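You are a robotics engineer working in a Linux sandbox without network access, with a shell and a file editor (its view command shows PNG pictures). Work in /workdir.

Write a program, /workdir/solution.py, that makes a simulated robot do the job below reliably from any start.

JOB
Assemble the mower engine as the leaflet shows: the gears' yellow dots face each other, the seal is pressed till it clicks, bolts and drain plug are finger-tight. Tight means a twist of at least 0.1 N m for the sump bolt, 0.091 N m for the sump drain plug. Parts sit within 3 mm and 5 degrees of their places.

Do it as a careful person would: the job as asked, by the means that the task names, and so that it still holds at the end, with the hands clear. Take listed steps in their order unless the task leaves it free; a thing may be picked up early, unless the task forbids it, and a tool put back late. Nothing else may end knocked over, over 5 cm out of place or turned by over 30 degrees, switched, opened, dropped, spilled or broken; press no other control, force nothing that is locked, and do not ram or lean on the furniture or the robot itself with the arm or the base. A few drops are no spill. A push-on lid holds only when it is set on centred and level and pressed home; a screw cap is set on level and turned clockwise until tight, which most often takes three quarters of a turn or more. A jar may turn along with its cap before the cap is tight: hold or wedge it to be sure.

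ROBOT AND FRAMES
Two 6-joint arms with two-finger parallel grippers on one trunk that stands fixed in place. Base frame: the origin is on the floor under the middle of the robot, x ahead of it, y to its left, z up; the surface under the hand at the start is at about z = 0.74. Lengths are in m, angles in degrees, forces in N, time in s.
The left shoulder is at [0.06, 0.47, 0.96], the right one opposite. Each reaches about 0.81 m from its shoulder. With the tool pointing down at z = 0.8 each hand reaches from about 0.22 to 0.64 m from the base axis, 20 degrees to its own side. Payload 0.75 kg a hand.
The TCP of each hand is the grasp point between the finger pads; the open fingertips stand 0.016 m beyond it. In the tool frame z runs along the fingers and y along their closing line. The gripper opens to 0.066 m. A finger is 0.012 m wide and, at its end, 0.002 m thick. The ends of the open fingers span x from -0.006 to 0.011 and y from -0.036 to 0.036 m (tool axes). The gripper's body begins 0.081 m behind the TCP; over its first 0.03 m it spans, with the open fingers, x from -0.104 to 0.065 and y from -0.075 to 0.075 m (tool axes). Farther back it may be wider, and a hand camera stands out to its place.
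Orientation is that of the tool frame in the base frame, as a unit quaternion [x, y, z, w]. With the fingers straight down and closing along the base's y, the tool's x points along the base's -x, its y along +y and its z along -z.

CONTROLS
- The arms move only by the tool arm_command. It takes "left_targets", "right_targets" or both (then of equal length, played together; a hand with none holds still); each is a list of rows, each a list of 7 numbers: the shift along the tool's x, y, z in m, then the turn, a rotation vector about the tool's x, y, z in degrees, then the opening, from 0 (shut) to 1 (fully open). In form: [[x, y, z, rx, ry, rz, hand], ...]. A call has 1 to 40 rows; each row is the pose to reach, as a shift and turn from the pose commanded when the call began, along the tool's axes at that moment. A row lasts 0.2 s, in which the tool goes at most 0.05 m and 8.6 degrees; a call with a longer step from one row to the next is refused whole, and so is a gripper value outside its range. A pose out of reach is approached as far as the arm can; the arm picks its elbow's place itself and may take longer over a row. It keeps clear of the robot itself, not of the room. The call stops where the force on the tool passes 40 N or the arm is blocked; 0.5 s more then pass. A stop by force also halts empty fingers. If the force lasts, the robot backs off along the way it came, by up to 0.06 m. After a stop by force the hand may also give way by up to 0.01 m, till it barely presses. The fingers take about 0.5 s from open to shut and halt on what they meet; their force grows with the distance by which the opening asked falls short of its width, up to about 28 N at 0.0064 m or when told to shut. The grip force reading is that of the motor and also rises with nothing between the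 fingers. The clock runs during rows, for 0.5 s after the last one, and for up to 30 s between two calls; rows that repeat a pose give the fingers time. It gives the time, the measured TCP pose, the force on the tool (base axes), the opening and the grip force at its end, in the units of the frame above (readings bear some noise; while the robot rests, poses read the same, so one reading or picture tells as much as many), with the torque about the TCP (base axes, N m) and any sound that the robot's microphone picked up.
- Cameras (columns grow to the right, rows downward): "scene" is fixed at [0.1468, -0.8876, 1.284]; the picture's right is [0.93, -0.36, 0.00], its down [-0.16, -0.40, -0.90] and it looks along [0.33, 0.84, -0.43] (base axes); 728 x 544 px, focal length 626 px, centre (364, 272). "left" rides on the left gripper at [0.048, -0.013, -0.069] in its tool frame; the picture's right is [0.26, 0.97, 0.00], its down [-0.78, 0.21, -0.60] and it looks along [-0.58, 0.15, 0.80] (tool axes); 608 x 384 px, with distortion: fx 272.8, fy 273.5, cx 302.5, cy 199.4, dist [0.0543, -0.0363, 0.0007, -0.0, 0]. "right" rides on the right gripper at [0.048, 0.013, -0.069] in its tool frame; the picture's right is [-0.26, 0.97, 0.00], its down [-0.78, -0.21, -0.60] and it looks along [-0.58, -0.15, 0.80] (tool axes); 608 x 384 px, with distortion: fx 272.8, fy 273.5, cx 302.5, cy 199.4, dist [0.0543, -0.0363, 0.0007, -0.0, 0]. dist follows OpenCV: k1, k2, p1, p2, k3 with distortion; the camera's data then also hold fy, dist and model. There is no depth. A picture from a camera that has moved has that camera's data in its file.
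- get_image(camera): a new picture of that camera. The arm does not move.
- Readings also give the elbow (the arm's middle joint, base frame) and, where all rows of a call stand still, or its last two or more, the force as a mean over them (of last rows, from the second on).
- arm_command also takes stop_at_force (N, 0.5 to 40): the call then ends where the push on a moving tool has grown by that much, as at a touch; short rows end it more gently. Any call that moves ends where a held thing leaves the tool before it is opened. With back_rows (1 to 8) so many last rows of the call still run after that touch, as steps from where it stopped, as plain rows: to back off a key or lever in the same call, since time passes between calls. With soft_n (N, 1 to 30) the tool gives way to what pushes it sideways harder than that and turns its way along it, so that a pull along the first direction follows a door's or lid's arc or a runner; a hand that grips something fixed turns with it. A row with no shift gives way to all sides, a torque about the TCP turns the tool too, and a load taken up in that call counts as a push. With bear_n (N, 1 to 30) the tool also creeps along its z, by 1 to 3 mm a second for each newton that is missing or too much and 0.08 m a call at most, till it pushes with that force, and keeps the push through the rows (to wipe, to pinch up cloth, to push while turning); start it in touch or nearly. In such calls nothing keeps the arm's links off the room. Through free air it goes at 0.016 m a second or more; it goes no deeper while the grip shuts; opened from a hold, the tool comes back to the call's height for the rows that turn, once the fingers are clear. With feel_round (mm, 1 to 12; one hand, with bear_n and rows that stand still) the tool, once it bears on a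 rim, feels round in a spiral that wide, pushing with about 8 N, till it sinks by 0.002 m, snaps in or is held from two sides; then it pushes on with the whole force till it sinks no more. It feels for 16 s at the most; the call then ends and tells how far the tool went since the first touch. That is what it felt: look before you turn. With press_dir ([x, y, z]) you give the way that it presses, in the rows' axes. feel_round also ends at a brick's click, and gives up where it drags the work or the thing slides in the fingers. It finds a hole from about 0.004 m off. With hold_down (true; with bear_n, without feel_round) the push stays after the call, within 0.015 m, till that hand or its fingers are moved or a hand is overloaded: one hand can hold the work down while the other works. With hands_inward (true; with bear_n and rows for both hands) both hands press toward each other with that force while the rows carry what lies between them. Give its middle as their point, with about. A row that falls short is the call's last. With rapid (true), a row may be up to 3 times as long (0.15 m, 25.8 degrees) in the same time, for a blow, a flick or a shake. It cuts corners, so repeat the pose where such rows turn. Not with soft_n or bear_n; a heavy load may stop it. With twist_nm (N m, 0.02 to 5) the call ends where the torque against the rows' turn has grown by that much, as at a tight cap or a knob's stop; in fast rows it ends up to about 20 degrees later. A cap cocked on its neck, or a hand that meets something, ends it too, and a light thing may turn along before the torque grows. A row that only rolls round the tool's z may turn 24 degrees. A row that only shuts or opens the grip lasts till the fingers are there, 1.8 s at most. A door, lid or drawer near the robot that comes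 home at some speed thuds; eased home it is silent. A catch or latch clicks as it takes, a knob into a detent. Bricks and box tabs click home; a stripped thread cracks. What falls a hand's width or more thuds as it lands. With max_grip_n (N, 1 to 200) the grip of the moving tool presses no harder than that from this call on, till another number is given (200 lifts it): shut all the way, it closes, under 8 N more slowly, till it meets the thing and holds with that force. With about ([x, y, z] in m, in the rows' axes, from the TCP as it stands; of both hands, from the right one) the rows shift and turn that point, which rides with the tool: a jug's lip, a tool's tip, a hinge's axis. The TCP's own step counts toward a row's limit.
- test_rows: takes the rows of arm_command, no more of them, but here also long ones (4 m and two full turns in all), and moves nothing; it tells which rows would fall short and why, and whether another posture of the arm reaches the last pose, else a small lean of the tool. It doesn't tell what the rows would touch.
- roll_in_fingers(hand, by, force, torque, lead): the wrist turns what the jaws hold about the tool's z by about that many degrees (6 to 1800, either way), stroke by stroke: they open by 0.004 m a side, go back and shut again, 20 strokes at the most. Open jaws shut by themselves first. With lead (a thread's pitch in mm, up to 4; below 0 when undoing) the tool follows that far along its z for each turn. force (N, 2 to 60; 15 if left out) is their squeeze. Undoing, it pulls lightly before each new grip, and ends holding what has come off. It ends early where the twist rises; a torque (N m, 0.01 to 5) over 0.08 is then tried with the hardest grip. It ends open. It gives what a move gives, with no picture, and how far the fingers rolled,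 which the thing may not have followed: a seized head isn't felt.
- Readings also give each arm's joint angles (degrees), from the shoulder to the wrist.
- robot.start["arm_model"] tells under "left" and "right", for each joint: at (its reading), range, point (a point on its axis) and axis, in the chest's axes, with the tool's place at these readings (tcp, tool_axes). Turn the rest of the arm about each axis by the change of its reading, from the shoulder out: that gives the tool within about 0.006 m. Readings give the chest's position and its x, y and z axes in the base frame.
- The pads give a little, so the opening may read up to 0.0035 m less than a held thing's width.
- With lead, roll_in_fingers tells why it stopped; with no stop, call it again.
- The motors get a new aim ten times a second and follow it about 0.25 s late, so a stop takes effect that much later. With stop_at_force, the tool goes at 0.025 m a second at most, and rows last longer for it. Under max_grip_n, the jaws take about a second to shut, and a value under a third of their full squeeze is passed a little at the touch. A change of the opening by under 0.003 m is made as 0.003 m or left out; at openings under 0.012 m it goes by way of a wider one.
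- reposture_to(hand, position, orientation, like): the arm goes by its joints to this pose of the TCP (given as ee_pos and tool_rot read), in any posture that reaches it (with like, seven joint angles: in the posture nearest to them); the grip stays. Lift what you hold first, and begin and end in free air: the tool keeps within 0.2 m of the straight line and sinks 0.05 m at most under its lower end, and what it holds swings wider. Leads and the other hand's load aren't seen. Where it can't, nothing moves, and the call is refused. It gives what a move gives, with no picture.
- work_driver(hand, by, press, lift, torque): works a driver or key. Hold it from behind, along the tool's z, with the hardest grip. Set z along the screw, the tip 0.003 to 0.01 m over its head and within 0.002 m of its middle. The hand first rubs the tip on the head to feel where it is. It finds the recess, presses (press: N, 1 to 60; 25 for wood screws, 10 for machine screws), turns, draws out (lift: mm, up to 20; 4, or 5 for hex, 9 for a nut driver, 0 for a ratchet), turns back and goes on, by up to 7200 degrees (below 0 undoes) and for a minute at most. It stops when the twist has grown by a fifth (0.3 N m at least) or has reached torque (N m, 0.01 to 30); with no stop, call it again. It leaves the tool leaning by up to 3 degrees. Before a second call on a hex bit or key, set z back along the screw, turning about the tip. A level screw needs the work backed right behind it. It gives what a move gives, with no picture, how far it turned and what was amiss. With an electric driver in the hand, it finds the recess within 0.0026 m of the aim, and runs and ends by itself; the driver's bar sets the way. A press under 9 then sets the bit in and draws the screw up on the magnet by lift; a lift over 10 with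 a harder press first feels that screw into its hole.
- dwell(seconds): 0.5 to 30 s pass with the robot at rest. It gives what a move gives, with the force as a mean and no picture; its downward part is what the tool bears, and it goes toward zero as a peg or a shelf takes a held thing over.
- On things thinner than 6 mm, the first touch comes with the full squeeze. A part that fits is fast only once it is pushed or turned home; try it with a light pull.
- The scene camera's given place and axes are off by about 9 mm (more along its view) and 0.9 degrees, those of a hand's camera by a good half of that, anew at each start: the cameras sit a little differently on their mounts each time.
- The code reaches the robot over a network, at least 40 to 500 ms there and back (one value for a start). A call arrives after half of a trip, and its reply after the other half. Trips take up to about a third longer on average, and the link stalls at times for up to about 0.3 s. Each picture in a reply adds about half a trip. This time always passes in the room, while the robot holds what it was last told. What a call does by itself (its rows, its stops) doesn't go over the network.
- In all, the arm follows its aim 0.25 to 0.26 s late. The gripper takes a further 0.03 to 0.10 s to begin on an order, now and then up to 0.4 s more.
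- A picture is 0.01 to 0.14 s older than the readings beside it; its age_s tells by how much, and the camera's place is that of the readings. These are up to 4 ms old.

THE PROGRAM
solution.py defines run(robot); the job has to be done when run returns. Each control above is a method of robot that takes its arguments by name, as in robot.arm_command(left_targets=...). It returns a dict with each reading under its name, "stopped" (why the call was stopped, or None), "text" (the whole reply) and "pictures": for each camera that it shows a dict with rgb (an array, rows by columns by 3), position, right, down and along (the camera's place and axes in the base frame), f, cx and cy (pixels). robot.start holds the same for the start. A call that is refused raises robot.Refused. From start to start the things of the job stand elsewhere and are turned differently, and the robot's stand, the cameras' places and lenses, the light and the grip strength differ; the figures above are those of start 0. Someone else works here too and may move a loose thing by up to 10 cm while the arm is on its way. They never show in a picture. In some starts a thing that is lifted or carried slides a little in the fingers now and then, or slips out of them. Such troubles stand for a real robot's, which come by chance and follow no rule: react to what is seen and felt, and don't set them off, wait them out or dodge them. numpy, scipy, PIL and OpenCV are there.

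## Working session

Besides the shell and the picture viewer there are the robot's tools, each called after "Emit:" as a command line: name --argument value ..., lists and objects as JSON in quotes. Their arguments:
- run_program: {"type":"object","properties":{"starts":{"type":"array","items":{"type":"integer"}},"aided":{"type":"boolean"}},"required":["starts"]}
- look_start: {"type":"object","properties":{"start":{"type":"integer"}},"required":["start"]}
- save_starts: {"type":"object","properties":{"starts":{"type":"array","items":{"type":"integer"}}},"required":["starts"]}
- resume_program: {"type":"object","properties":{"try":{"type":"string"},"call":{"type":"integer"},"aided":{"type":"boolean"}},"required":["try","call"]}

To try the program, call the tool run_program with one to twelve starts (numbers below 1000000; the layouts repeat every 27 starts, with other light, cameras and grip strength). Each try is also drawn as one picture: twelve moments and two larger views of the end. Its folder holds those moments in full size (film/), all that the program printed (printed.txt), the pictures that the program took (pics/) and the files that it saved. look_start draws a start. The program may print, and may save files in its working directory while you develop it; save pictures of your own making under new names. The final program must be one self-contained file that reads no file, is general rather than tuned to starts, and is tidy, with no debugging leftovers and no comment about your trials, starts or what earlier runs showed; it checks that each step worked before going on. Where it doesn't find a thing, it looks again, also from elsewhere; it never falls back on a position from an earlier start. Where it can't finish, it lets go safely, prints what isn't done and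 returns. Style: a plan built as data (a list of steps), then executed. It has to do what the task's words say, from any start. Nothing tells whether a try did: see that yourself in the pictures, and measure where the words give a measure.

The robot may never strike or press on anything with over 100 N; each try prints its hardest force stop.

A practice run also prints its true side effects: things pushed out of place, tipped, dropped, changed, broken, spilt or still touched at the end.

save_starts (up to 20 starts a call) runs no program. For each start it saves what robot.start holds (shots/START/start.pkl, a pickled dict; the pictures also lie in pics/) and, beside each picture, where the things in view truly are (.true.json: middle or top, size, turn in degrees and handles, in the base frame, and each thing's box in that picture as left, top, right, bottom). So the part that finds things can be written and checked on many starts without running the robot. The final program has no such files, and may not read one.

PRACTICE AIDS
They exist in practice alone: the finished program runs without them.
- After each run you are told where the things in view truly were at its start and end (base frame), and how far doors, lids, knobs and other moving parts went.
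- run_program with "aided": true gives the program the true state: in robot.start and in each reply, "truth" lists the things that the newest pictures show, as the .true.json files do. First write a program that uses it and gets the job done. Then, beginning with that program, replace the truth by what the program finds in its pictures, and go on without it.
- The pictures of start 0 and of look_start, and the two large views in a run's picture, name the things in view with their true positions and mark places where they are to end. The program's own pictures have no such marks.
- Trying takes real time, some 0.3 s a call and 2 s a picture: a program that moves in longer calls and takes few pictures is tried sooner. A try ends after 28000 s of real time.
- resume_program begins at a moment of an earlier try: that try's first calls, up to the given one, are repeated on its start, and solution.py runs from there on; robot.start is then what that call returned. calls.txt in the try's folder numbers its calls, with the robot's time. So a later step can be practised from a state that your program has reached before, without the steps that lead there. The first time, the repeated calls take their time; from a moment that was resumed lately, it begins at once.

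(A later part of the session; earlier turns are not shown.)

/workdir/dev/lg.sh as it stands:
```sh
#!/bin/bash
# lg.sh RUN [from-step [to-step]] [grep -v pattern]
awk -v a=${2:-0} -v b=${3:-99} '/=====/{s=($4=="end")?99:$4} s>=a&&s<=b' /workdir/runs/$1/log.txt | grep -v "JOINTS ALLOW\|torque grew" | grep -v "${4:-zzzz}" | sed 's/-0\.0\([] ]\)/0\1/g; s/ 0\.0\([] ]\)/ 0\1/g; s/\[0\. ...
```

```bash
cd /workdir; sed -n 420,780p dev/src/j_shop.py
```

```text
    def bring(self, routes, detour):
        """Carries the load over its place and returns its pose for letting go; or sets it down for a better grip."""
        load, arm = self.load, self.load.arm
        for _ in range(4):
            grip = load.grip
            cost, goal = routes.seating(arm, grip, load.hold)
            onward, spot = routes.stopover(arm, grip, load.hold) if cost > routes.least + detour else (np.inf, None)
            if onward + detour < cost:
                self.put_down(spot)
                return self.recognise(arm, load.thing)
            if not np.isfinite(cost):
                break
            self.travel(arm, shifted(load.tool_for(goal), UP * routes.rise))
            load.check(self.others(load.thing))
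            if norm(gap(grip, load.grip)[3:]) < 3 * DEG:
                return goal
        raise Trouble('the %s lies badly in the fingers' % load.thing.kind)

    def push(self, routes):
        """Makes one stroke with the bolt in the hand, and looks where the thing has got to; returns the stroke's way."""
        load, arm, thing = self.load, self.load.arm, routes.target
        _, start, way = routes.pushing(arm, load.grip)
        if start is None:
            raise Trouble('the bolt lies badly in the fingers')
        tool = load.tool_for(start)
        note('stroke of', _, start[:3, 3] / MM, way / MM, float(lean(start) / DEG), float(np.arccos(-tool[2, 2]) / DEG))  #dev
        for rise, speed, slack in ((routes.rise, 0.06, slacks(1, 2, 2, 3)), (0, 0.03, slacks(1.2, 0.8, 2, 3))):
            arm.glide(shifted(tool, UP * rise), speed)
            arm.settle(shifted(tool, UP * rise), start[:3, 3] + UP * rise, slack, 5)
        note('behind', gap(load.T, start) / SCALE, arm.force, view=arm.look(), things=[thing, load.thing.at(load.T)])  #dev
        arm.glide(shifted(tool, way), 0.02, free=False)
        note('raked', gap(load.T, shifted(start, way)) / SCALE, arm.force, view=arm.look(), things=[load.thing.at(load.T)])  #dev
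        arm.lift(routes.rise)
        load.check(self.others(load.thing))
        thing.T = shifted(thing.T, way - unit(way) * 8 * MM)
        self.seek(thing)
        return unit(way)

    def rake(self, thing):
        """Pushes a thing out of a corner with the tip of a bolt; says whether there was a way to."""
        bolts, last = [other for other in self.loose if other.kind == 'bolt' and other is not thing], np.zeros(3)
        for detour in DETOUR * np.arange(1, 9):
            if not bolts or not self.strokes or thing.kind in BURDENS or self.easiest(thing).cost < TIGHT:
                break
            bolt = self.load.thing if self.load else min(bolts, key=lambda bolt: self.easiest(bolt).cost)
            routes = Raking(self, bolt, thing, last)
            pick = None if self.load else routes.best_pick(detour)
            note('rake with', routes.least, 'now', self.easiest(thing).cost, *((pick.arm.hand, pick.cost, pick.hold) if pick else ()))  #dev
            if (pick.cost if pick else routes.least) > HOPELESS:
                break
            if pick:
                self.take(bolt, pick)
            if self.bring(routes, detour) is not None:
                self.strokes -= 1
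                last = self.push(routes)
        if self.load:
            self.lay_aside()
        return last.any()

    def dislodge(self, thing):
        """Rakes at a thing, or else clears a neighbour away, or else the thing itself; says whether any of it could be done."""
        if self.rake(thing):
            return True
        near = [other for other in self.loose if other.kind not in BROAD and 0 < norm(other.middle - thing.middle) < 0.12]
        for other in [*near, thing]:
            if self.easiest(other).cost < (HOPELESS if other is thing else CORNERED):
                self.shift(other)
                return True
        return False

    def make_room(self):
        """Moves those parts to free places that the hands would hardly get at once the cover is on."""
        closed = [Thing(step.kind, self.place_of(step, step.seat)) for step in PLAN if step.kind in ('cover', 'bolt')]
        troubled = False

        def hemmed_in(thing):
            relief = Relief(closed + [other for other in self.others(thing) if other.kind not in BROAD])
            return thing.kind not in BROAD and easy_picks(self.arms, thing, relief)[0].cost > TIGHT

        for _ in range(2 * ATTEMPTS):
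            try:
                self.free_hands()
                if troubled:
                    self.take_stock()
                costs, troubled = {thing: self.easiest(thing).cost for thing in filter(hemmed_in, self.loose)}, False
                note('hemmed in', *[(t.kind, t.middle / MM, c) for t, c in costs.items()]) if costs else 0  #dev
                if min(costs.values(), default=np.inf) < CORNERED:
                    self.shift(min(costs, key=costs.get))
                elif not any(map(self.dislodge, sorted(costs, key=costs.get))):
                    return
            except Trouble as trouble:
                troubled = self.mishap(trouble)

    def fetch(self, step):
        """Brings a part for this step over its place; returns its pose for letting go."""
        parts = [thing for thing in self.loose if thing.kind == step.kind]
        for thing in parts:
            self.uncover(thing)
            for _ in range(3):
                if upside_down(thing):
                    self.turn_over(thing)
        cost, thing = cheapest((self.easiest(thing).cost, thing) for thing in parts)
        if cost > CORNERED and step.kind not in BROAD:
            self.dislodge(thing)
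        for detour in DETOUR * np.array([1, 4, 8, 100]):
            options = [Routes(self, step, thing) for thing in parts]
            pick, routes = min(((routes.best_pick(detour), routes) for routes in options), key=lambda option: option[0].cost)
            note('pick', step.kind, pick.arm.hand, pick.cost, pick.hold, float(np.arccos(-(routes.thing.T @ pick.grip)[2, 2]) / DEG))  #dev
            if not np.isfinite(pick.cost):
                break
            self.take(routes.thing, pick)
            goal, parts = self.bring(routes, detour), [routes.thing]
            if goal is not None:
                return goal
        raise Trouble('no hand can bring the %s to its place' % step.kind)

    # ------------------------------------------------------------------------ fitting

    def mount(self, step):
        if all(thing.kind != step.kind for thing in self.loose):
            # What is nowhere on the bench may be in its place.
            self.things.append(Thing(step.kind, self.place_of(step, step.seat)))
            return self.mounted.append(self.things[-1])
        goal = self.fetch(step)
        Insertion(self, step, goal).run()
        self.mounted.append(self.load.thing)
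        self.let_go(max(HOVER, clearance(step, step.release)))

    def screw(self, step, thing, proud):
        """Turns a hexagon clockwise, stroke by stroke, till the wrist twice in a row feels it tight."""
        hold, seat, tip = HOLDS[step.kind][0], self.place_of(step, step.seat), np.array([0, 0, 11 * MM])
        opening = (hold.across + 7) * MM
        arm, home = self.stand_over(carry(seat, UP * (hold.floor + 5.5) * MM), tip, opening, HOVER + proud, thing, True)
        stroke = stroke_for(home)
        arm.glide(spun(shifted(home, UP * (proud + 14 * MM)), -stroke / 2))
        tight = 0
        for count in range(int(10 * 360 * DEG / stroke)):
            tool = spun(shifted(home, UP * max(proud - THREAD * count * stroke / (360 * DEG), 0)), -stroke / 2)
            if count == 0 or not arm.sure:
                arm.glide(tool, 0.03)
            arm.settle(tool, carry(tool, tip), slacks(1.6, 1.5, 4, 4), 3)
            before = arm.q[5]  #dev
            tight = 0 if arm.roll(stroke, 0.0, twist_nm=0.15) else tight + 1
            gripped = 0.75 * hold.width < arm.width / MM < hold.across + 1
            note('stroke', count, (arm.q[5] - before) / DEG, arm.width / MM, gap(arm.tool, tool)[:3] / MM, arm.force) if tight or not gripped or count % 8 == 0 else 0  #dev
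            if tight:
                arm.grip(opening)
            else:
                arm.roll(-stroke, opening)
            if tight == 2 or not gripped:
                break
        arm.glide(shifted(home, UP * HOVER))
        if tight < 2 or not gripped:
            raise Trouble('the %s does not get tight' % step.kind)

    def touch(self, point, proud, opening, rise, thing):
        """Sets the fingertips on a thing that is so much higher than a point; returns the arm and its pose at the point."""
        arm, tool = self.stand_over(point, TIP, opening, rise, thing, slope=thing.T[:3, 2] * [1, 1, 0] * (opening > 0))
        # Of slanting fingertips only one corner bears.
        tool = tool @ pose([-5 * MM * np.tanh(np.arccos(min(-tool[2, 2], 1)) / (3 * DEG)), 0, 0])
        arm.settle(shifted(tool, UP * rise), point + UP * rise, slacks(1, 2, 1, 3), 4)
        arm.poise(shifted(tool, UP * proud), point + UP * proud, slacks(0.7, 1.5, 1, 3), (10 if thing.kind == 'seal' else 6) * MM)
        arm.dip(arm.tool[2, 3] - tool[2, 3] - proud + 2 * MM)
        note('touched', gap(tool, arm.tool) / SCALE, arm.force)  #dev
        return arm, tool

    def press(self, step, thing, proud):
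        """Presses a part home with the fingertips, its high side first."""
        top = carry(self.place_of(step, step.seat), UP * thing.shape.high[2])
        proud += np.sin(lean(thing.T)) * PRESSING[step.kind] / 2 * MM
        rise = max(HOVER, proud + 14 * MM, clearance(step, step.seat + thing.shape.high[2] / MM))
        arm, home = self.touch(top, max(proud, 0), PRESSING[step.kind] * MM, rise, thing)
        arm.shove(shifted(home, -UP * 3 * MM), 32 if step.kind == 'seal' else 26 if step.finish else 14)
        if step.finish and arm.tool[2, 3] > home[2, 3] + 2.5 * MM:
            # A part that is cocked comes free as it is turned to and fro under the fingers.
            for turn in np.array([25, -25, 0]) * DEG:
                arm.bear(turned(shifted(home, UP * (arm.tool[2, 3] - home[2, 3])), rot(home[:3, 2] * turn), carry(arm.tool, TIP)), -UP * 12)
                note('twisted', gap(home, arm.tool) / SCALE, arm.force)  #dev
            arm.mishaps.append(home)
        note('pressed', gap(home, arm.tool) / SCALE, arm.force)  #dev
        arm.relax()
        arm.glide(shifted(home, UP * rise))

    def coax(self, step, thing, proud):
        """Slides the gasket about under a fingertip, till an eye that rests on its dowel drops over it."""
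        eyes, pins = (carry(T, feet(step.kind)) for T in (thing.T, self.place_of(step, step.seat)))
        k = max((0, 1), key=lambda k: (eyes[k, 2] > pins[k, 2] + proud / 2, -norm((eyes[k] - pins[k])[:2])))
        arm, tool = self.touch(eyes[k] + unit(eyes[1 - k] - eyes[k]) * 8.5 * MM + UP * thing.shape.high[2], 0.0, 0.0, HOVER, thing)
        way = (pins[k] - eyes[k]) * [1, 1, 0] - UP * 4 * MM
        ring = [way + level(turn) * min(0.6 + turn / 5, 2.5) * MM for turn in np.arange(0, 15, 0.6)]
        slide = [way * t - UP * 4 * MM * (1 - t) for t in eased(8)]
        arm.follow(arm.readings([shifted(tool, by) for by in slide + ring]), free=False)
        note('coaxed', k, way / MM, gap(tool, arm.tool) / SCALE, arm.force)  #dev
        arm.glide(shifted(tool, way + UP * HOVER))

    def secure(self, step, thing):
        """Finishes a part that has been set in; says whether it is home, or has to be set in anew."""
        flush = FLUSH * (2.25 if step.kind == 'seal' else 1.75 if step.kind in (*THREADED, 'gasket') else 1.25)
        proud, remedy = self.gauge(step, thing), step.finish or REMEDIES.get(step.kind)

        def silent():
            return step.kind == 'seal' and not any(arm.clicks for arm in self.arms)

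        for count in range(5 if step.kind == 'gasket' else 2):
            if remedy and (proud > flush or silent() or (step.finish and not count)):
                getattr(self, remedy)(step, thing, proud)
                proud = self.gauge(step, thing)
        seat = self.place_of(step, step.seat)
        spin = bearing((inverse(seat) @ thing.T)[:, 0])
        if proud < flush and not silent() and (abs(spin) < 3 * DEG or step.kind not in KEYED):
            thing.T = spun(seat, spin)
            return True
        if step.finish:
            raise Trouble('the %s does not go home' % step.kind)
        return False

    # ------------------------------------------------------------------------ the job

    def free_hands(self):
        """Sets down what a hand may still hold; returns the load that it has lost."""
        if self.load:
            self.load.measure(self.others(self.load.thing))
            if self.load.arm.width > 2 * MM and not (self.load.lost and self.load.thing.kind in GENTLE):
                self.lay_aside()
        lost, self.load = self.load, None
        for arm in self.arms:
            arm.burden = 0.0
        return lost

    def mishap(self, trouble):
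        """Notes where something went wrong, so that the next try goes another way."""
        note('TROUBLE', trouble)  #dev
        print('Trouble: %s.' % trouble)
        self.busy.mishaps.append(self.busy.tool)
        return True

    def carry_out(self, number, step):
        troubled = False
        if step.kind == 'gasket':
            self.make_room()
        for arm in self.arms:
            arm.clicks, arm.mishaps = 0, []
        for _ in range(ATTEMPTS):
            try:
                lost = self.free_hands()
                if lost and norm((lost.T - self.place_of(step, 0))[:2, 3]) < 15 * MM:
                    # It may have dropped into its place.
                    lost.thing.T = lost.T
                    self.mounted.append(lost.thing)
                if len(self.mounted) == number:
                    if troubled:
                        self.take_stock()
                    self.mount(step)
                if self.secure(step, self.mounted[number]):
                    return
                note('AGAIN')  #dev
                self.mounted.pop()
                troubled = False
            except (Trouble, self.robot.Refused, np.linalg.LinAlgError) as trouble:
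                troubled = self.mishap(trouble)
        raise Trouble('the %s could not be fitted' % step.kind)


class Insertion:
    """Leads the load down its axis to the pose for letting go."""

    def __init__(self, shop, step, goal):
        self.load, self.arm, self.others = shop.load, shop.load.arm, shop.others(shop.load.thing)
        self.step, self.goal, self.feet = step, goal, feet(step.kind)
        self.slack = slacks(0.5, 1.2, *((0.5, 0.25) if step.kind in BROAD else (1, 1 if step.kind in KEYED else 4)))

    def part_at(self, height):
        return shifted(self.goal, UP * (height - self.step.release) * MM)

    def tool_at(self, height):
        return self.load.tool_for(self.part_at(height))

    @property
    def height(self):
        return (carry(self.load.T, self.feet)[:, 2].max() - self.goal[2, 3]) / MM + self.step.release

    @property
    def astray(self):
        return norm((carry(self.load.T, self.feet) - carry(self.goal, self.feet))[:, :2]).max()

    def lower(self, mouth, aside):
        """Aims at a mouth, or so much beside it, and dips the part in."""
        part = spun(shifted(self.part_at(mouth), aside), aside[0] / (60 * MM) * (mouth == DOWEL_END))
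        self.arm.poise(self.load.tool_for(part), carry(part, self.feet.mean(0)), self.slack)
        note('over mouth', gap(self.load.T, part) / SCALE)  #dev
        self.arm.dip((self.height - max(mouth - 8, self.step.release - 2.5)) * MM)
        note('dipped', self.height - mouth, gap(self.load.T, self.part_at(self.height)) / SCALE, self.arm.force)  #dev

    def enters(self, mouth, attempt):
        """Tries a mouth, each time a little elsewhere; says whether the part is in it."""
        arm, step = self.arm, self.step
        if attempt:
            arm.glide(shifted(arm.tool, UP * max(mouth + 5 - self.height, 1) * MM), 0.03)
            if step.kind in SLIM:
                self.load.check(self.others)
        if self.height > mouth + 2 or attempt:
            self.lower(mouth, level(attempt * 137.5 * DEG) * np.sqrt(max(attempt - 1, 0)) * 0.6 * MM)
        inside = max(mouth - 4, step.release + 2)
        if step.kind not in SLIM:
            arm.shove(self.tool_at(inside - 0.5), step.force)
            self.load.measure(self.others)
            return self.height < inside and self.astray < 6 * MM
        # Pushed hard against the rim, a slim part would keel over in the fingers.
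        for depth, force in ((0.2 * (1 - attempt), 8), (1.5, step.force)):
            if self.height < mouth - depth:
                arm.shove(self.tool_at(inside - 0.5), min(force, step.force), 2.5 * MM)
        return self.height < inside and self.astray < 4 * MM and (step.kind != 'plug' or self.caught())

    def caught(self):
        """The plug has nothing to guide it, so it gets its first turn here; then it has to withstand a light pull."""
        arm, part = self.arm, self.part_at(self.height - 2.5)
        arm.follow(arm.readings([self.load.tool_for(spun(part, -FIRST_TURN * t)) for t in eased(10)]), free=False)
        before = self.height
        arm.glide(shifted(arm.tool, UP * 6 * MM), 0.02, free=False)
        note('pulled', self.height - before, self.arm.force)  #dev
        return self.height < before + 2

    def run(self):
        arm, step = self.arm, self.step
        if step.kind == 'gasket':
            # It would buckle if it were pushed or pulled on its dowels in the grip.
            arm.glide(self.tool_at(step.mouths[0] + 8))
            self.load.check(self.others)
            return self.lower(step.mouths[0], np.zeros(3))
        for mouth in step.mouths:
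            if not any(self.enters(mouth, attempt) or self.load.lost for attempt in range(10)):
                raise Trouble('the %s does not go in' % step.kind)
            if self.load.lost:
                return
        if self.height > step.release + 1.5 and step.kind != 'plug':
            arm.glide(self.tool_at(step.release - 3 * (step.release == step.seat)), 0.03, free=False)
            if step.release > CRANK_STEP:
                arm.settle(self.tool_at(step.release), self.goal[:3, 3], self.slack, 4)
            arm.shove(self.tool_at(step.release + 1.5), step.force)
        if step.kind == 'dowel':
            # It keeps the lean that it is left with.
            arm.settle(self.tool_at(self.height), carry(self.tool_at(self.height), PAD), slacks(0.6, 3, 3, 5), 4)
        note('seated', self.height - step.release, gap(self.load.T, self.part_at(self.height)) / SCALE, arm.force)  #dev


def run(robot):
    shop, done = Shop(robot), 0
    try:
        shop.get_ready()
        for number, step in enumerate(PLAN):
            shop.carry_out(number, step)
            done += 1
            print('The %s is fitted.' % step.kind)
    except Exception as trouble:
        print('Stopped, as %s. Not done: %s.' % (trouble, ', '.join(step.kind for step in PLAN[done:])))
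    for tidy in (shop.free_hands, lambda: shop.park(shop.arms)):
        try:
            tidy()
        except (Trouble, robot.Refused) as trouble:
            print('The hands may not be clear, as %s.' % trouble)
```

```bash
cd /workdir; cat dev/src/i_plan.py; cat dev/t_meas.py
```

```text
# ---------------------------------------------------------------------------- the plan

# Where a part goes in the engine's frame: its place, and the heights of its foot where it has to find a way in,
# where it is let go and where it ends (all in mm); how hard it may be pushed (N); its turn; what is done to it then.
Step = namedtuple('Step', 'kind at mouths release seat force turn finish', defaults=(0, 0.0, None))
CRANK_END, CRANK_STEP, DOWEL_END = 146, 120, 82.7
PLAN = [
    Step('timing gear', (0, 0), [CRANK_END, CRANK_STEP], 61.6, 61.6, 14, bearing(CAM_AT)),
    Step('camshaft', CAM_AT, [39], 27, 27, 8, bearing(CAM_AT) + np.pi),
    Step('governor gear', GOVERNOR_AT, [86.5], 62.8, 62.8, 8),
    Step('sleeve', GOVERNOR_AT, [86.5], 73.5, 73.5, 5),
    Step('washer', (0, 0), [CRANK_END], 122, 75.6),
    Step('bearing', (0, 0), [CRANK_END, CRANK_STEP], 112, 77.6, 8, finish='press'),
    *(Step('dowel', at, [RIM], 64, 62.7, 26, finish='press') for at in DOWELS_AT),
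    Step('gasket', (0, 0), [DOWEL_END], 81.5, RIM),
    Step('cover', (0, 0), [CRANK_END, 111.5, 88, DOWEL_END], 73.5, 73.5, 14),
    *(Step('bolt', at, [98.2], 70, 60.3, 5, finish='screw') for at in BOLTS_AT),
    Step('plug', PLUG_AT, [103.8], 104.3, 95.2, finish='screw'),
    Step('seal', (0, 0), [CRANK_END], 122, 108, finish='press'),
    Step('pulley', (0, 0), [CRANK_END], 119.9, 119.9, 20),
]
HOVER, THREAD, FIRST_TURN = 30 * MM, 1.25 * MM, 40 * DEG
# Costs: of a stop on the bench, and of grips that are better avoided, likely to fail and not worth a try.
DETOUR, TIGHT, CORNERED, HOPELESS = 3.0, 8.0, 13.0, 36.0
ATTEMPTS = 6

Pick = namedtuple('Pick', 'cost arm hold grip')


def cheapest(options):
    return min(options, key=lambda option: option[0])


def step_of(thing):
    return next(step for step in PLAN if step.kind == thing.kind)


def picks(arms, kind, hold, T, relief, onward=(0, 0)):
    """Each arm's best way to take a kind from this pose with this hold, given what the way on will cost."""
    for arm, then in zip(arms, onward):
        costs = grip_costs(arm, kind, hold, T, HOVER, relief) + then
        best = np.unravel_index(costs.argmin(), costs.shape)
        yield Pick(costs[best], arm, hold, grips(kind, hold)[best])


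def easy_picks(arms, thing, relief, limit=np.inf):
    """The ways to take a thing with any hold that may cost less than the limit, the easiest first."""
    found = []
    for hold in [UPENDED] if upside_down(thing) else HOLDS[thing.kind]:
        if hold.cost <= min([limit, *(pick.cost for pick in found)]):
            found += picks(arms, thing.kind, hold, thing.T, relief)
    return sorted(found, key=lambda pick: pick.cost)


def clearance(step, height):
    """How far above this height a hand is clear of the engine."""
    return (step.mouths[0] + 12 - height) * MM


class Routes:
    """The ways in which the arms can bring a part to its place."""

    def __init__(self, shop, step, thing):
        self.arms, self.thing, self.kind, self.hold = shop.arms, thing, step.kind, HOLDS[step.kind][0]
        self.relief, self.burden = shop.relief(thing), BURDENS.get(step.kind, 0)
        radius = norm(thing.shape.cloud - thing.shape.cloud.mean(0)).max()
        self.spots = self.relief.free_spots(shop.bench, min(radius + 6 * MM, 80 * MM))
        self.goal, self.rise = shop.place_of(step, step.release), clearance(step, step.release)
        self.seats = [self.seat_costs(arm) for arm in self.arms]
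        self.least = np.min(self.seats) + (0 if 0 in LOOKS[self.kind].leans else 5)

    def seat_costs(self, arm):
        """What each grip costs at the end of the way."""
        costs = grip_costs(arm, self.kind, self.hold, self.goal, self.rise, self.relief, 1.5 * MM) + self.keeling(grips(self.kind, self.hold))
        return costs if self.kind in KEYED else costs.min(1, keepdims=True)

    def keeling(self, grips):
        """The cost of pushing a dowel home with slanting fingers."""
        return (np.arccos(np.clip(-grips[..., 2, 2], -1, 1)) / (15 * DEG)) ** 2 * (self.kind == 'dowel')

    def direct(self, T, relief=None):
        return cheapest(picks(self.arms, self.kind, self.hold, T, relief, self.seats))

    def best_pick(self, detour):
        """The pick that leads straight to the seat, unless a stop on the bench makes all easier."""
        best = self.direct(self.thing.T, self.relief)
        for pick in easy_picks(self.arms, self.thing, self.relief, best.cost)[:3]:
            if pick.cost + detour + self.least < best.cost:
                onward, _ = self.stopover(pick.arm, squared(pick.grip, pick.hold), pick.hold)
                best = cheapest([best, pick._replace(cost=pick.cost + detour + onward)])
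        return best

    def seating(self, arm, grip, hold):
        """The cost of seating the part from this grip, and its pose for that."""
        goals = np.array([spun(self.goal, turn) for turn in np.arange(0, 1 if self.kind in KEYED else 360, 5) * DEG])
        costs = awkwardness(arm, goals @ grip, self.rise, self.relief, (hold.across + 3) * MM, self.burden)
        if self.kind == 'plug':
            costs = np.max([np.roll(costs, turn) for turn in range(round(FIRST_TURN / (5 * DEG)) + 1)], axis=0)
        own = drawbacks(self.kind, hold, grip) + self.keeling(grip) if hold == self.hold else np.inf
        return cheapest(zip(costs + own, goals))

    def stopover(self, arm, grip, hold):
        """The cost of going on from this grip by way of a place on the bench, and the part's pose there."""
        turns, lying = [rot_z(turn) for turn in np.arange(0, 360, 15) * DEG], lean(self.thing.T) > 70 * DEG
        rests = turns * (0 in LOOKS[self.kind].leans) + [R @ self.thing.T[:3, :3] for R in turns if lying]
        rests = [set_on_bench(self.thing.at(pose(rotation=R))).T for R in rests]
        guesses = []
        for spot in self.spots:
            poses = pose([*spot, 0]) @ rests
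            costs = awkwardness(arm, poses @ grip, HOVER, burden=self.burden)
            costs[self.relief.room(poses, self.thing.at(pose()).points(), 3.0, -MM) < 5 * MM] = np.inf
            some = np.argsort(costs)[:min(np.isfinite(costs).sum(), 12 if lying or self.kind in KEYED else 1)]
            guesses += [(costs[i] + self.direct(poses[i]).cost, poses[i]) for i in some]
        best = np.inf, None
        for guess, T in sorted(guesses, key=lambda guess: guess[0]):
            if guess < best[0] - 0.7:
                down = awkwardness(arm, shifted(T, UP * 2.5 * MM)[None] @ grip, HOVER, self.relief, (hold.across + 6) * MM, self.burden)[0]
                best = cheapest([best, (down + self.direct(T, self.relief).cost, T)])
        return best


class Raking(Routes):
    """The ways in which the arms can push a thing out of a corner with the tip of a bolt."""

    def __init__(self, shop, bolt, target, last):
        self.arms, self.target = shop.arms, target
        self.others = [thing for thing in shop.others(bolt) if thing is not target]
        self.cleared = Relief(self.others)
        strokes = [stroke for turn in range(0, 360, 15) for stroke in self.strokes_along(level(turn * DEG), last)]
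        self.strokes = sorted(strokes, key=lambda stroke: stroke[0])[:24]
        super().__init__(shop, step_of(bolt), bolt)
        self.rise = HOVER

    def strokes_along(self, way, last):
        """The pushes this way, well into where the target is easy to take: their costs, and the tip's start, way and length."""
        body, kind, options, before = self.target.points(), self.target.kind, [(np.inf, 0)], np.inf
        middle, tucked = np.r_[body.mean(0)[:2], BENCH], overlap(self.target, self.others)
        toil = 4 * max(-way @ last, 0)
        for far in np.arange(15, 200, 15) * MM:
            there = self.target.at(shifted(self.target.T, way * far))
            grazing = max(overlap(there, self.others) - tucked, 0)
            toil += 0.75 + 30 * grazing
            if grazing > 0.25 or toil > min(options)[0]:
                break
            cost = min(pick.cost for hold in HOLDS[kind][:3] for pick in picks(self.arms, kind, hold, there.T, self.cleared))
            options.append((max(cost, before) + toil, far))
            before = cost
        (cost, far), across = min(options), np.cross(UP, way)
        sides = (body - middle) @ across
        for aside, worse in ((0, 0), (0.6 * sides.min(), 4), (0.6 * sides.max(), 4)) if far else ():
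            starts = middle + across * aside - way * np.arange(-25, 60)[:, None] * MM
            near = norm(starts[:, None, :2] - body[:, :2]).min(1) < 7.5 * MM
            # A ring is drawn by its hole.
            first = 25 if not aside and not near[25] else np.flatnonzero(near).max() + 1
            yield cost + worse, starts[first] + UP * 2 * MM, way, min(far, 50 * MM) + 8 * MM

    def pushing(self, arm, grip):
        """The cost of the best push with this grip on the bolt, the bolt's pose at its start, and its way."""
        probe = self.thing.at(inverse(grip)).points(120)
        radial = bearing(self.target.middle - arm.chain.shoulder)
        stances = np.array(list(itertools.product(range(2, 51, 8), range(-60, 61, 30), range(0, 360, 20)))) * DEG
        tools = np.array([pose(rotation=tool_axes(radial + turn, slant) @ rot_z(roll)) for slant, turn, roll in stances])
        tools = tools[(tools @ inverse(grip))[:, 2, 2] > np.cos(62 * DEG)]
        bolts = tools @ inverse(grip)
        tools[:, :3, 3] -= bolts[:, :3, 3] + bolts[:, :3, 2] * 2 * MM
        tools[:, 2, 3] -= (tools[:, 2, :3] @ probe.T).min(1) + tools[:, 2, 3]
        best = np.inf, None, None
        for worth, start, way, whole in self.strokes:
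            # A shank that leans over the thing would ride up on it.
            slant = bolts[:, :3, 2] @ way
            costs = riding = np.where(slant > 0, 16, 3) * slant ** 2
            for length in np.linspace(0, whole, int(whole / (17 * MM)) + 2):
                some, relief = np.flatnonzero(costs + worth < best[0]), self.cleared if length else self.relief
                if not len(some):
                    break
                poses, before = pose(start + way * length) @ tools[some], costs[some]
                room = relief.room(poses, probe, 3.0, 0.0)
                here = awkwardness(arm, poses, HOVER, relief, self.hold.width * MM) + np.where(room > 0.5 * MM, 8 * np.exp(-room / MM), np.inf)
                costs = np.full(len(tools), np.inf)
                costs[some] = np.maximum(before, here + riding[some])
                total = costs.min() + worth + (whole - length) / (12 * MM)
                if length > 18 * MM and total < best[0]:
                    best = total, pose(start) @ tools[costs.argmin()] @ inverse(grip), way * length
        return best

    def seat_costs(self, arm):
        table = grips(self.kind, self.hold)[:, 0]
        return np.array([[self.pushing(arm, grip)[0] if 0.45 < -grip[2, 2] < 0.8 else np.inf] for grip in table])

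    def seating(self, arm, grip, hold):
        return self.pushing(arm, grip)[:2] if hold == self.hold else (np.inf, None)


class Tipping(Routes):
    """The ways in which the arms can tip a camshaft that lies upside down over the rim of its gear."""

    def arc(self, T, count):
        """Its poses from this one till it is past its balance, and the way in which the hand then draws back."""
        ahead, body = unit(-T[:3, 2] * [1, 1, 0]), self.thing.at(T).points()
        rim = carry(T, UP * 42 * MM) + 40 * MM * np.cross(T[:3, 2], np.cross(UP, ahead))
        poses = [turned(T, rot(np.cross(UP, ahead) * turn), rim) for turn in np.linspace(0, lean(T) - 75 * DEG, count)]
        resting = [shifted(P, UP * (body[:, 2].min() - self.thing.at(P).points()[:, 2].min())) for P in poses]
        return np.array(resting), (40 * ahead + 25 * UP) * MM

    def direct(self, T, relief=None):
        (poses, back), table = self.arc(T, 4), grips(self.kind, UPENDED).reshape(-1, 4, 4)
        if relief and relief.room(poses[1:], self.thing.at(pose()).points(), 3.0, -5 * MM).min() < 3 * MM:
            return Pick(np.inf, None, None, None)
        options = []
        for arm in self.arms:
            costs = np.max([awkwardness(arm, P @ table, HOVER, relief, 26 * MM) for P in (*poses, shifted(poses[-1], back))], axis=0)
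            options.append(Pick(costs.min(), arm, UPENDED, table[costs.argmin()]))
        return cheapest(options)
"""replays in-hand measures of a run offline: t_meas.py RUN n n n (each from the result of the one before)"""
from lib import *
import lib
run=sys.argv[1];ns=[int(a) for a in sys.argv[2:]];ims=[]
lib.note=lambda *a,**k: print(' '.join(map(fmt,a)))
v,th,_=load_note(run,ns[0]);L=Load.__new__(Load);L.thing=th[0];L.inside=inverse(v.tool)@th[-1].T;L.score=L.usual=1.2
for n in ns:
    v,th,_=load_note(run,n);A=v.arm;A.look=lambda:v;A.tool=v.tool;A.width=v.width;L.arm=A;t0=time.time();L.measure([]);print('  %.1fs'%(time.time()-t0))
    ims.append(overlay(v,[L.thing.at(L.T)],L.thing.at(L.T).middle,min(L.thing.radius*1.3+3*MM,.09),330))
mont(ims,'/workdir/v/a.png',4)
```

```bash
cd /workdir; cat dev/src/f_fit.py; W=190 dev/lg.sh 074_start92524 1 1 'haul\|bear \|stock\|stroke' | head -60
```

```text
# ---------------------------------------------------------------------------- fitting shapes to pictures

class Thing:
    def __init__(self, kind, T, score=0.0):
        self.kind, self.shape, self.T, self.score = kind, SHAPES[kind], T, score

    def at(self, T):
        return Thing(self.kind, T)

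    def points(self, count=300):
        return carry(self.T, self.shape.cloud[::(len(self.shape.cloud) // count) | 1])

    def holds(self, points):
        return self.shape.holds(carry(inverse(self.T), points) / MM)

    def surrounds(self, point):
        """Whether a point lies in the middle of a small thing or in a bore."""
        point = np.r_[point[:2], self.middle[2]] if self.kind in ('gasket', *SLIM) else point
        if self.radius > 70 * MM:
            return self.kind != 'rack' and self.holds(point + np.c_[circle(7 * MM, count=8), np.zeros(8)]).sum() > 4
        half = np.maximum((self.shape.high - self.shape.low) * [0.35, 0.35, 0.5], [7 * MM, 7 * MM, 0])
        return (np.abs((point - self.middle) @ self.T[:3, :3]) < half).all()

    @property
    def middle(self):
        return carry(self.T, (self.shape.low + self.shape.high) / 2)

    @property
    def radius(self):
        return norm(self.shape.high - self.shape.low) / 2

    def blocks(self, points, eye):
        back = inverse(self.T)
        return self.shape.blocks(carry(back, points), carry(back, eye))


def visible(points, view, others):
    seen = view.sees(view.project(points), 4) & ((points - view.eye) @ view.T[:3, 2] > 0.02)
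    if seen.any():
        middle = points[seen].mean(0)
        way, spread = middle - view.eye, norm(points[seen] - middle).max()
        for other in others:
            nearest = view.eye + way * np.clip((other.middle - view.eye) @ way / (way @ way), 0, 1)
            if seen.any() and norm(nearest - other.middle) < other.radius + spread:
                seen[seen] = ~other.blocks(points[seen] + 1.2 * MM * unit(view.eye - points[seen]), view.eye)
    return seen


class Sighting:
    """The edges of a thing that one picture should show, and the picture's contrast around them.

    The gasket has the same edges as the rim that it lies on, so only its colour counts.
    """

    BLEND = np.array([[0.33, 0.4, 0.27], [0.8, -0.8, 0], [0.3, 0.3, -0.6]], np.float32)
    GREENNESS = np.array([[-0.6, 1, -0.4]] * 3, np.float32) * 0.7

    def __init__(self, thing, view, others, reach):
        edges, blend = (thing.shape.silhouette, self.GREENNESS) if thing.kind == 'gasket' else (thing.shape.outline, self.BLEND)
        points, along = edges(carry(inverse(thing.T), view.eye))
        seen = visible(carry(thing.T, points), view, others)
        self.view, self.points, self.along, self.count = view, points[seen], along[seen], seen.sum()
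        self.pixel = (thing.middle - view.eye) @ view.T[:3, 2] / view.focal[0]
        if self.count:
            uv, pad = view.project(carry(thing.T, self.points)), min(reach / abs(self.pixel), 150) + 8
            self.corner = np.maximum(uv.min(0) - pad, 0).astype(int)
            right, bottom = (uv.max(0) + pad).astype(int)
            self.image = np.sqrt(view.rgb[self.corner[1]:bottom, self.corner[0]:right] + np.float32(6)) @ blend.T

    def lay(self, T):
        """The edges' pixels, their normals, and how the pixels follow a nudge of the thing."""
        points = carry(T, self.points)
        uv = self.view.project(points)
        slope = np.stack([self.view.project(points + 1e-5 * e) - uv for e in np.eye(3)], -1) * 1e5
        along = unit(np.einsum('nij,nj->ni', slope, self.along @ T[:3, :3].T))
        follow = np.concatenate([slope, np.cross((points - T[:3, 3])[:, None], slope)], 2)
        return uv - self.corner, along[:, ::-1] * [1, -1], follow

    def blur(self, sigma):
        smooth = cv2.GaussianBlur(self.image, (0, 0), sigma)
        du, dv = (cv2.Sobel(smooth, cv2.CV_32F, 1 - k, k, scale=np.hypot(sigma, 1) / 8) for k in (0, 1))
        self.tensor = np.stack([(du * du).sum(2), (du * dv).sum(2), (dv * dv).sum(2)], -1)

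    def answer(self, uv, normal):
        """From 0 to 1, how well the picture shows an edge with this normal at each pixel."""
        a, b, c = np.moveaxis(sample(self.tensor, uv), -1, 0)
        across = np.maximum(a * normal[..., 0] ** 2 + 2 * b * normal[..., 0] * normal[..., 1] + c * normal[..., 1] ** 2, 0)
        return across / (across + 4 * np.maximum(a + c - across, 0) + 0.04)

    def nearest_edges(self, uv, normal, reach):
        """How far along its normal each edge lies from one in the picture, and how clear that one is."""
        steps = np.arange(-reach - 1.5, reach + 1.6, 0.5)
        line = uv[:, None] + normal[:, None] * steps[:, None]
        profile = sum(sample(self.image, line + normal[:, None, ::-1] * [k, -k]) for k in (-0.8, 0, 0.8)) / 3
        strength, steps = norm(profile[:, 3:] - profile[:, :-3]), steps[:-3] + 0.75
        left, here, right = strength[:, :-2], strength[:, 1:-1], strength[:, 2:]
        clear = here ** 2 / (here ** 2 + 0.25) * (here >= left) * (here >= right)
        best = np.arange(len(uv)), (clear * np.sqrt(here) * np.exp(-(steps[1:-1] / reach) ** 2 * 1.5)).argmax(1)
        between = (right - left)[best] / np.maximum((2 * here - left - right)[best], 1e-6) / 4
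        return steps[1:-1][best[1]] + np.clip(between, -0.25, 0.25), clear[best]


def sightings(thing, views, others=(), reach=4 * MM, most=6):
    """The pictures that show a thing best."""
    def merit(view):
        return unit(view.eye - thing.middle)[2] - 4 * norm(view.eye - thing.middle)

    found, others = [], [o for o in others if o is not thing]
    for view in sorted(views, key=merit, reverse=True):
        if len(found) < most and visible(thing.points(24), view, ()).any():
            sighting = Sighting(thing, view, others, reach)
            found += [sighting] if sighting.count > 7 else []
    return found


def search(poses, sights, steps=np.zeros((1, 6)), grain=0.0):
    """Of these poses with each of these nudges, the one whose edges fall best on those in the pictures, and its score."""
    total, count = np.zeros((len(poses), len(steps))), 1e-9
    for s in sights:
        s.blur(max(0.6, 0.6 * grain / s.pixel))
        for scores, T in zip(total, poses):
            uv, normal, follow = (a[::1 + s.count // 150] for a in s.lay(T))
            scores += s.answer(uv + (follow @ steps.T).transpose(2, 0, 1), normal).mean(1) * min(s.count, 60)
        count += min(s.count, 60)
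    i, j = np.unravel_index(total.argmax(), total.shape)
    return nudged(poses[i], steps[j]), total[i, j] / count


def refine(T, sights, freedom, reaches=(3, 2, 1.5, 1.5)):
    """Draws a pose onto the pictures' edges. The rows of freedom are the nudges that are likely."""
    start, amount = T, np.zeros(len(freedom))
    for reach in reaches:
        rows, misses, weights = [np.zeros((0, len(freedom)))], [[]], [[]]
        for s in sights:
            uv, normal, follow = s.lay(T)
            miss, clear = s.nearest_edges(uv, normal, reach)
            rows.append(np.einsum('ni,nij->nj', normal, follow) @ freedom.T)
            misses.append(miss)
            weights.append(clear * min(1.0, (60 / s.count) ** 0.5))
        J, miss, clear = np.vstack(rows), np.concatenate(misses), np.concatenate(weights)
        step = np.zeros(len(freedom))
        for _ in range(4):
            w = 2 * clear / (1 + ((miss - J @ step) / (0.35 * reach)) ** 2) ** 1.5
            step = np.linalg.solve((J.T * w) @ J + np.eye(len(step)), (J.T * w) @ miss - amount)
        amount += step
        T = nudged(start, amount @ freedom)
    return T


def freedom(shift=(0, 0, 0), turn=(0, 0, 0), axes=np.eye(3), lever=(0, 0, 0)):
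    """Likely shifts (mm) and turns (degrees) along and about these axes, which meet a lever short of the origin."""
    rows = np.kron(np.eye(2), axes.T) * np.r_[np.multiply(shift, MM), np.multiply(turn, DEG)][:, None]
    rows[:, :3] += np.cross(rows[:, 3:], lever)
    return rows[rows.any(1)]


def lattice(reach, grain, rises=(0,)):
    """Level shifts within reach, at each of these rises."""
    steps = np.arange(-round(reach / grain), round(reach / grain) + 1) * grain
    return np.array([(x, y, z, 0, 0, 0) for x in steps for y in steps for z in rises if np.hypot(x, y) <= reach * 1.1])


class Fingertips:
    """The edges of the open fingers that stand out in their own camera's pictures."""

    def __init__(self, view):
        ends = np.array([corners[[[0, 1], [2, 5], [3, 7]]] for corners in finger_corners(view.width)]).reshape(-1, 2, 3)
        along = np.repeat(ends[:, 1] - ends[:, 0], 20, 0)
        self.edges = np.repeat(ends[:, 0], 20, 0) + along * np.tile(np.linspace(0.05, 0.8, 20), 6)[:, None], unit(along)
        self.kind, self.T, self.middle, self.shape = 'fingers', view.tool, view.tool[:3, 3], self

    def outline(self, eye):
        return self.edges


def find_fingertips(arm, views):
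    """Places the fingers in front of their camera; they are what stays sharp in the mean of its pictures."""
    own = [v for v in views if v.arm is arm]
    mean = copy.copy(own[-1])
    mean.rgb, mean.hidden = sum(v.rgb.astype(np.float32) for v in own) / len(own), None
    sights = [Sighting(Fingertips(mean), mean, (), 6 * MM)]
    T, _ = search([mean.tool], sights, lattice(3.5 * MM, 0.5 * MM, np.arange(-3, 3.1, 0.5) * MM), 0.5 * MM)
    T = refine(T, sights, freedom((2, 2, 2), (0, 0, 0.1), T[:3, :3]))
    arm.tips = arm.tips @ inverse(mean.tool) @ T
    for v in own:
        arm.place(v)
107 ===== 1 camshaft real 443 cpu 84
107 pick camshaft right 1.53 H(54,0,0) 10.00
109 recognise camshaft [-0.1 -0.2 0.1 0 0.0 0] 1.20 #8
116 at grip [-0.3 1.5 -0.5 -0.8 0.2 0]
117 recognise camshaft [0.1 -0.1 0.2 0 0.0 0] 1.15 #9
118 shut 13.30 33.20 [0.3 0 0.3 0 1.0 0.1]
120 measure camshaft [-0.3 0.2 -0.2 -0.2 0.2 0.5] 1.19 13.30 #10
122 slid? 0.60 0.80 [-6.3 -0.4 3.1 0.2 -10.0 -0.2]
122 measure camshaft [-0.1 0 0.6 -0.1 -0.8 0.4] 0.60 13.30 #11
132 over mouth [-1.4 -1.0 -4.9 -0.6 0.3 0]
133 dipped -1.30 [0.7 0.2 0 -0.3 -0.1 -0.1] [-2.2 -2.1 -2.9]
138 slid? 0.54 0.79 [-7.6 0.3 1.4 -0.1 -11.5 0.2]
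138 measure camshaft [-7.6 0.3 1.4 -0.1 -11.5 0.2] 0.79 13.30 #12
144 over mouth [-0.3 -0.4 -2.3 -0.5 0.5 0]
145 dipped 0.35 [-0.9 -0.9 0 -0.7 0.6 0.1] [-1.1 -1.0 2.0]
150 measure camshaft [1.1 0.2 0.2 -0.2 0.8 0.2] 0.61 13.30 #13
161 over mouth [-1.1 0.1 -2.8 -0.1 0.6 -0.1]
162 dipped 0.14 [-2.0 0.3 0 -0.1 0.6 0] [0.6 -1.6 1.8]
166 slid? 0.60 0.73 [14.5 -0.2 3.2 -0.3 19.9 0.8]
166 measure camshaft [1.2 -0.1 0.1 0.1 0.9 0.3] 0.60 13.30 #14
178 over mouth [-0.2 -0.8 -3.1 -0.7 0.3 0.3]
179 dipped 0.19 [-0.8 -2.4 0 -0.8 0.3 0.1] [-1.7 -1.3 0.9]
184 measure camshaft [1.7 0 -0.2 -0.1 1.0 0.2] 0.65 13.30 #15
194 over mouth [-1.5 -1.1 -3.9 -0.4 1.0 0.2]
195 dipped 0.01 [-0.9 -1.6 0 -0.6 0.9 0.2] [0.8 0 1.2]
200 measure camshaft [0.4 0.1 -0.2 -0.1 0.2 -0.1] 0.60 13.30 #16
208 over mouth [-1.4 -0.7 -3.9 -0.5 0.3 0.1]
209 dipped 0.23 [-2.9 0.2 0 -0.4 0.3 0.1] [-2.4 -2.8 -0.1]
214 slid? 0.51 0.63 [7.2 0 0.8 0.1 8.5 0.3]
214 measure camshaft [0.8 0 0.1 0 0.7 0.1] 0.51 13.30 #17
224 over mouth [-0.9 -1.4 -3.4 -0.4 0.5 -0.1]
225 dipped -2.98 [1.1 -2.3 0 -0.1 0 -0.4] [-3.3 -2.7 -3.4]
228 slid? 0.54 0.65 [16.2 -0.5 4.0 0.2 19.3 0.4]
228 measure camshaft [1.3 0 0 0 1.2 0.1] 0.54 13.30 #18
232 seated -0.17 [3.5 -0.8 0 0.0 -0.1 -0.6] [2.7 3.7 -1.5]
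236 gauge camshaft [-0.5 0.1 2.6 0 0 1.3] 2.63 0.37 #19
236 stand right 1.79 0.00
238 gauge camshaft [-0.4 0 2.9 0 0 2.8] 2.87 0.34 #20
238 stand right 4.17 0.00
240 gauge camshaft [-0.5 0 2.5 0 0 2.6] 2.50 0.33 #21
240 TROUBLE the camshaft does not show in its place
313 found
314 gauge camshaft [-0.5 0 -3.0 0 0.0 -8.0] -3.00 0.00 #22
314 stand right 0.06 0.00
316 gauge camshaft [0.1 -0.5 2.9 0 0 4.1] 2.89 0.37 #23
316 stand right 2.88 0.00
318 gauge camshaft [0.9 -0.1 25.9 0 0.1 -8.0] 25.90 0.39 #24
318 TROUBLE the camshaft does not show in its place
391 found
392 gauge camshaft [-0.5 0 -3.0 0 0.0 -8.0] -3.00 0.00 #25
392 stand right 0.07 0.00
394 gauge camshaft [0 -0.5 2.6 0 0 3.9] 2.57 0.38 #26
394 stand left 3.51 8.00
398 gauge camshaft [0.2 -0.2 6.6 0 0.1 -0.6] 6.59 0.41 #27
398 TROUBLE the camshaft does not show in its place
470 found
471 gauge camshaft [-0.5 0 -3.0 0 0.0 -8.0] -3.00 0.00 #28
471 stand right 0.07 0.00
473 gauge camshaft [0 0 2.9 0 0 3.2] 2.92 0.37 #29
473 stand right 4.00 0.00
```

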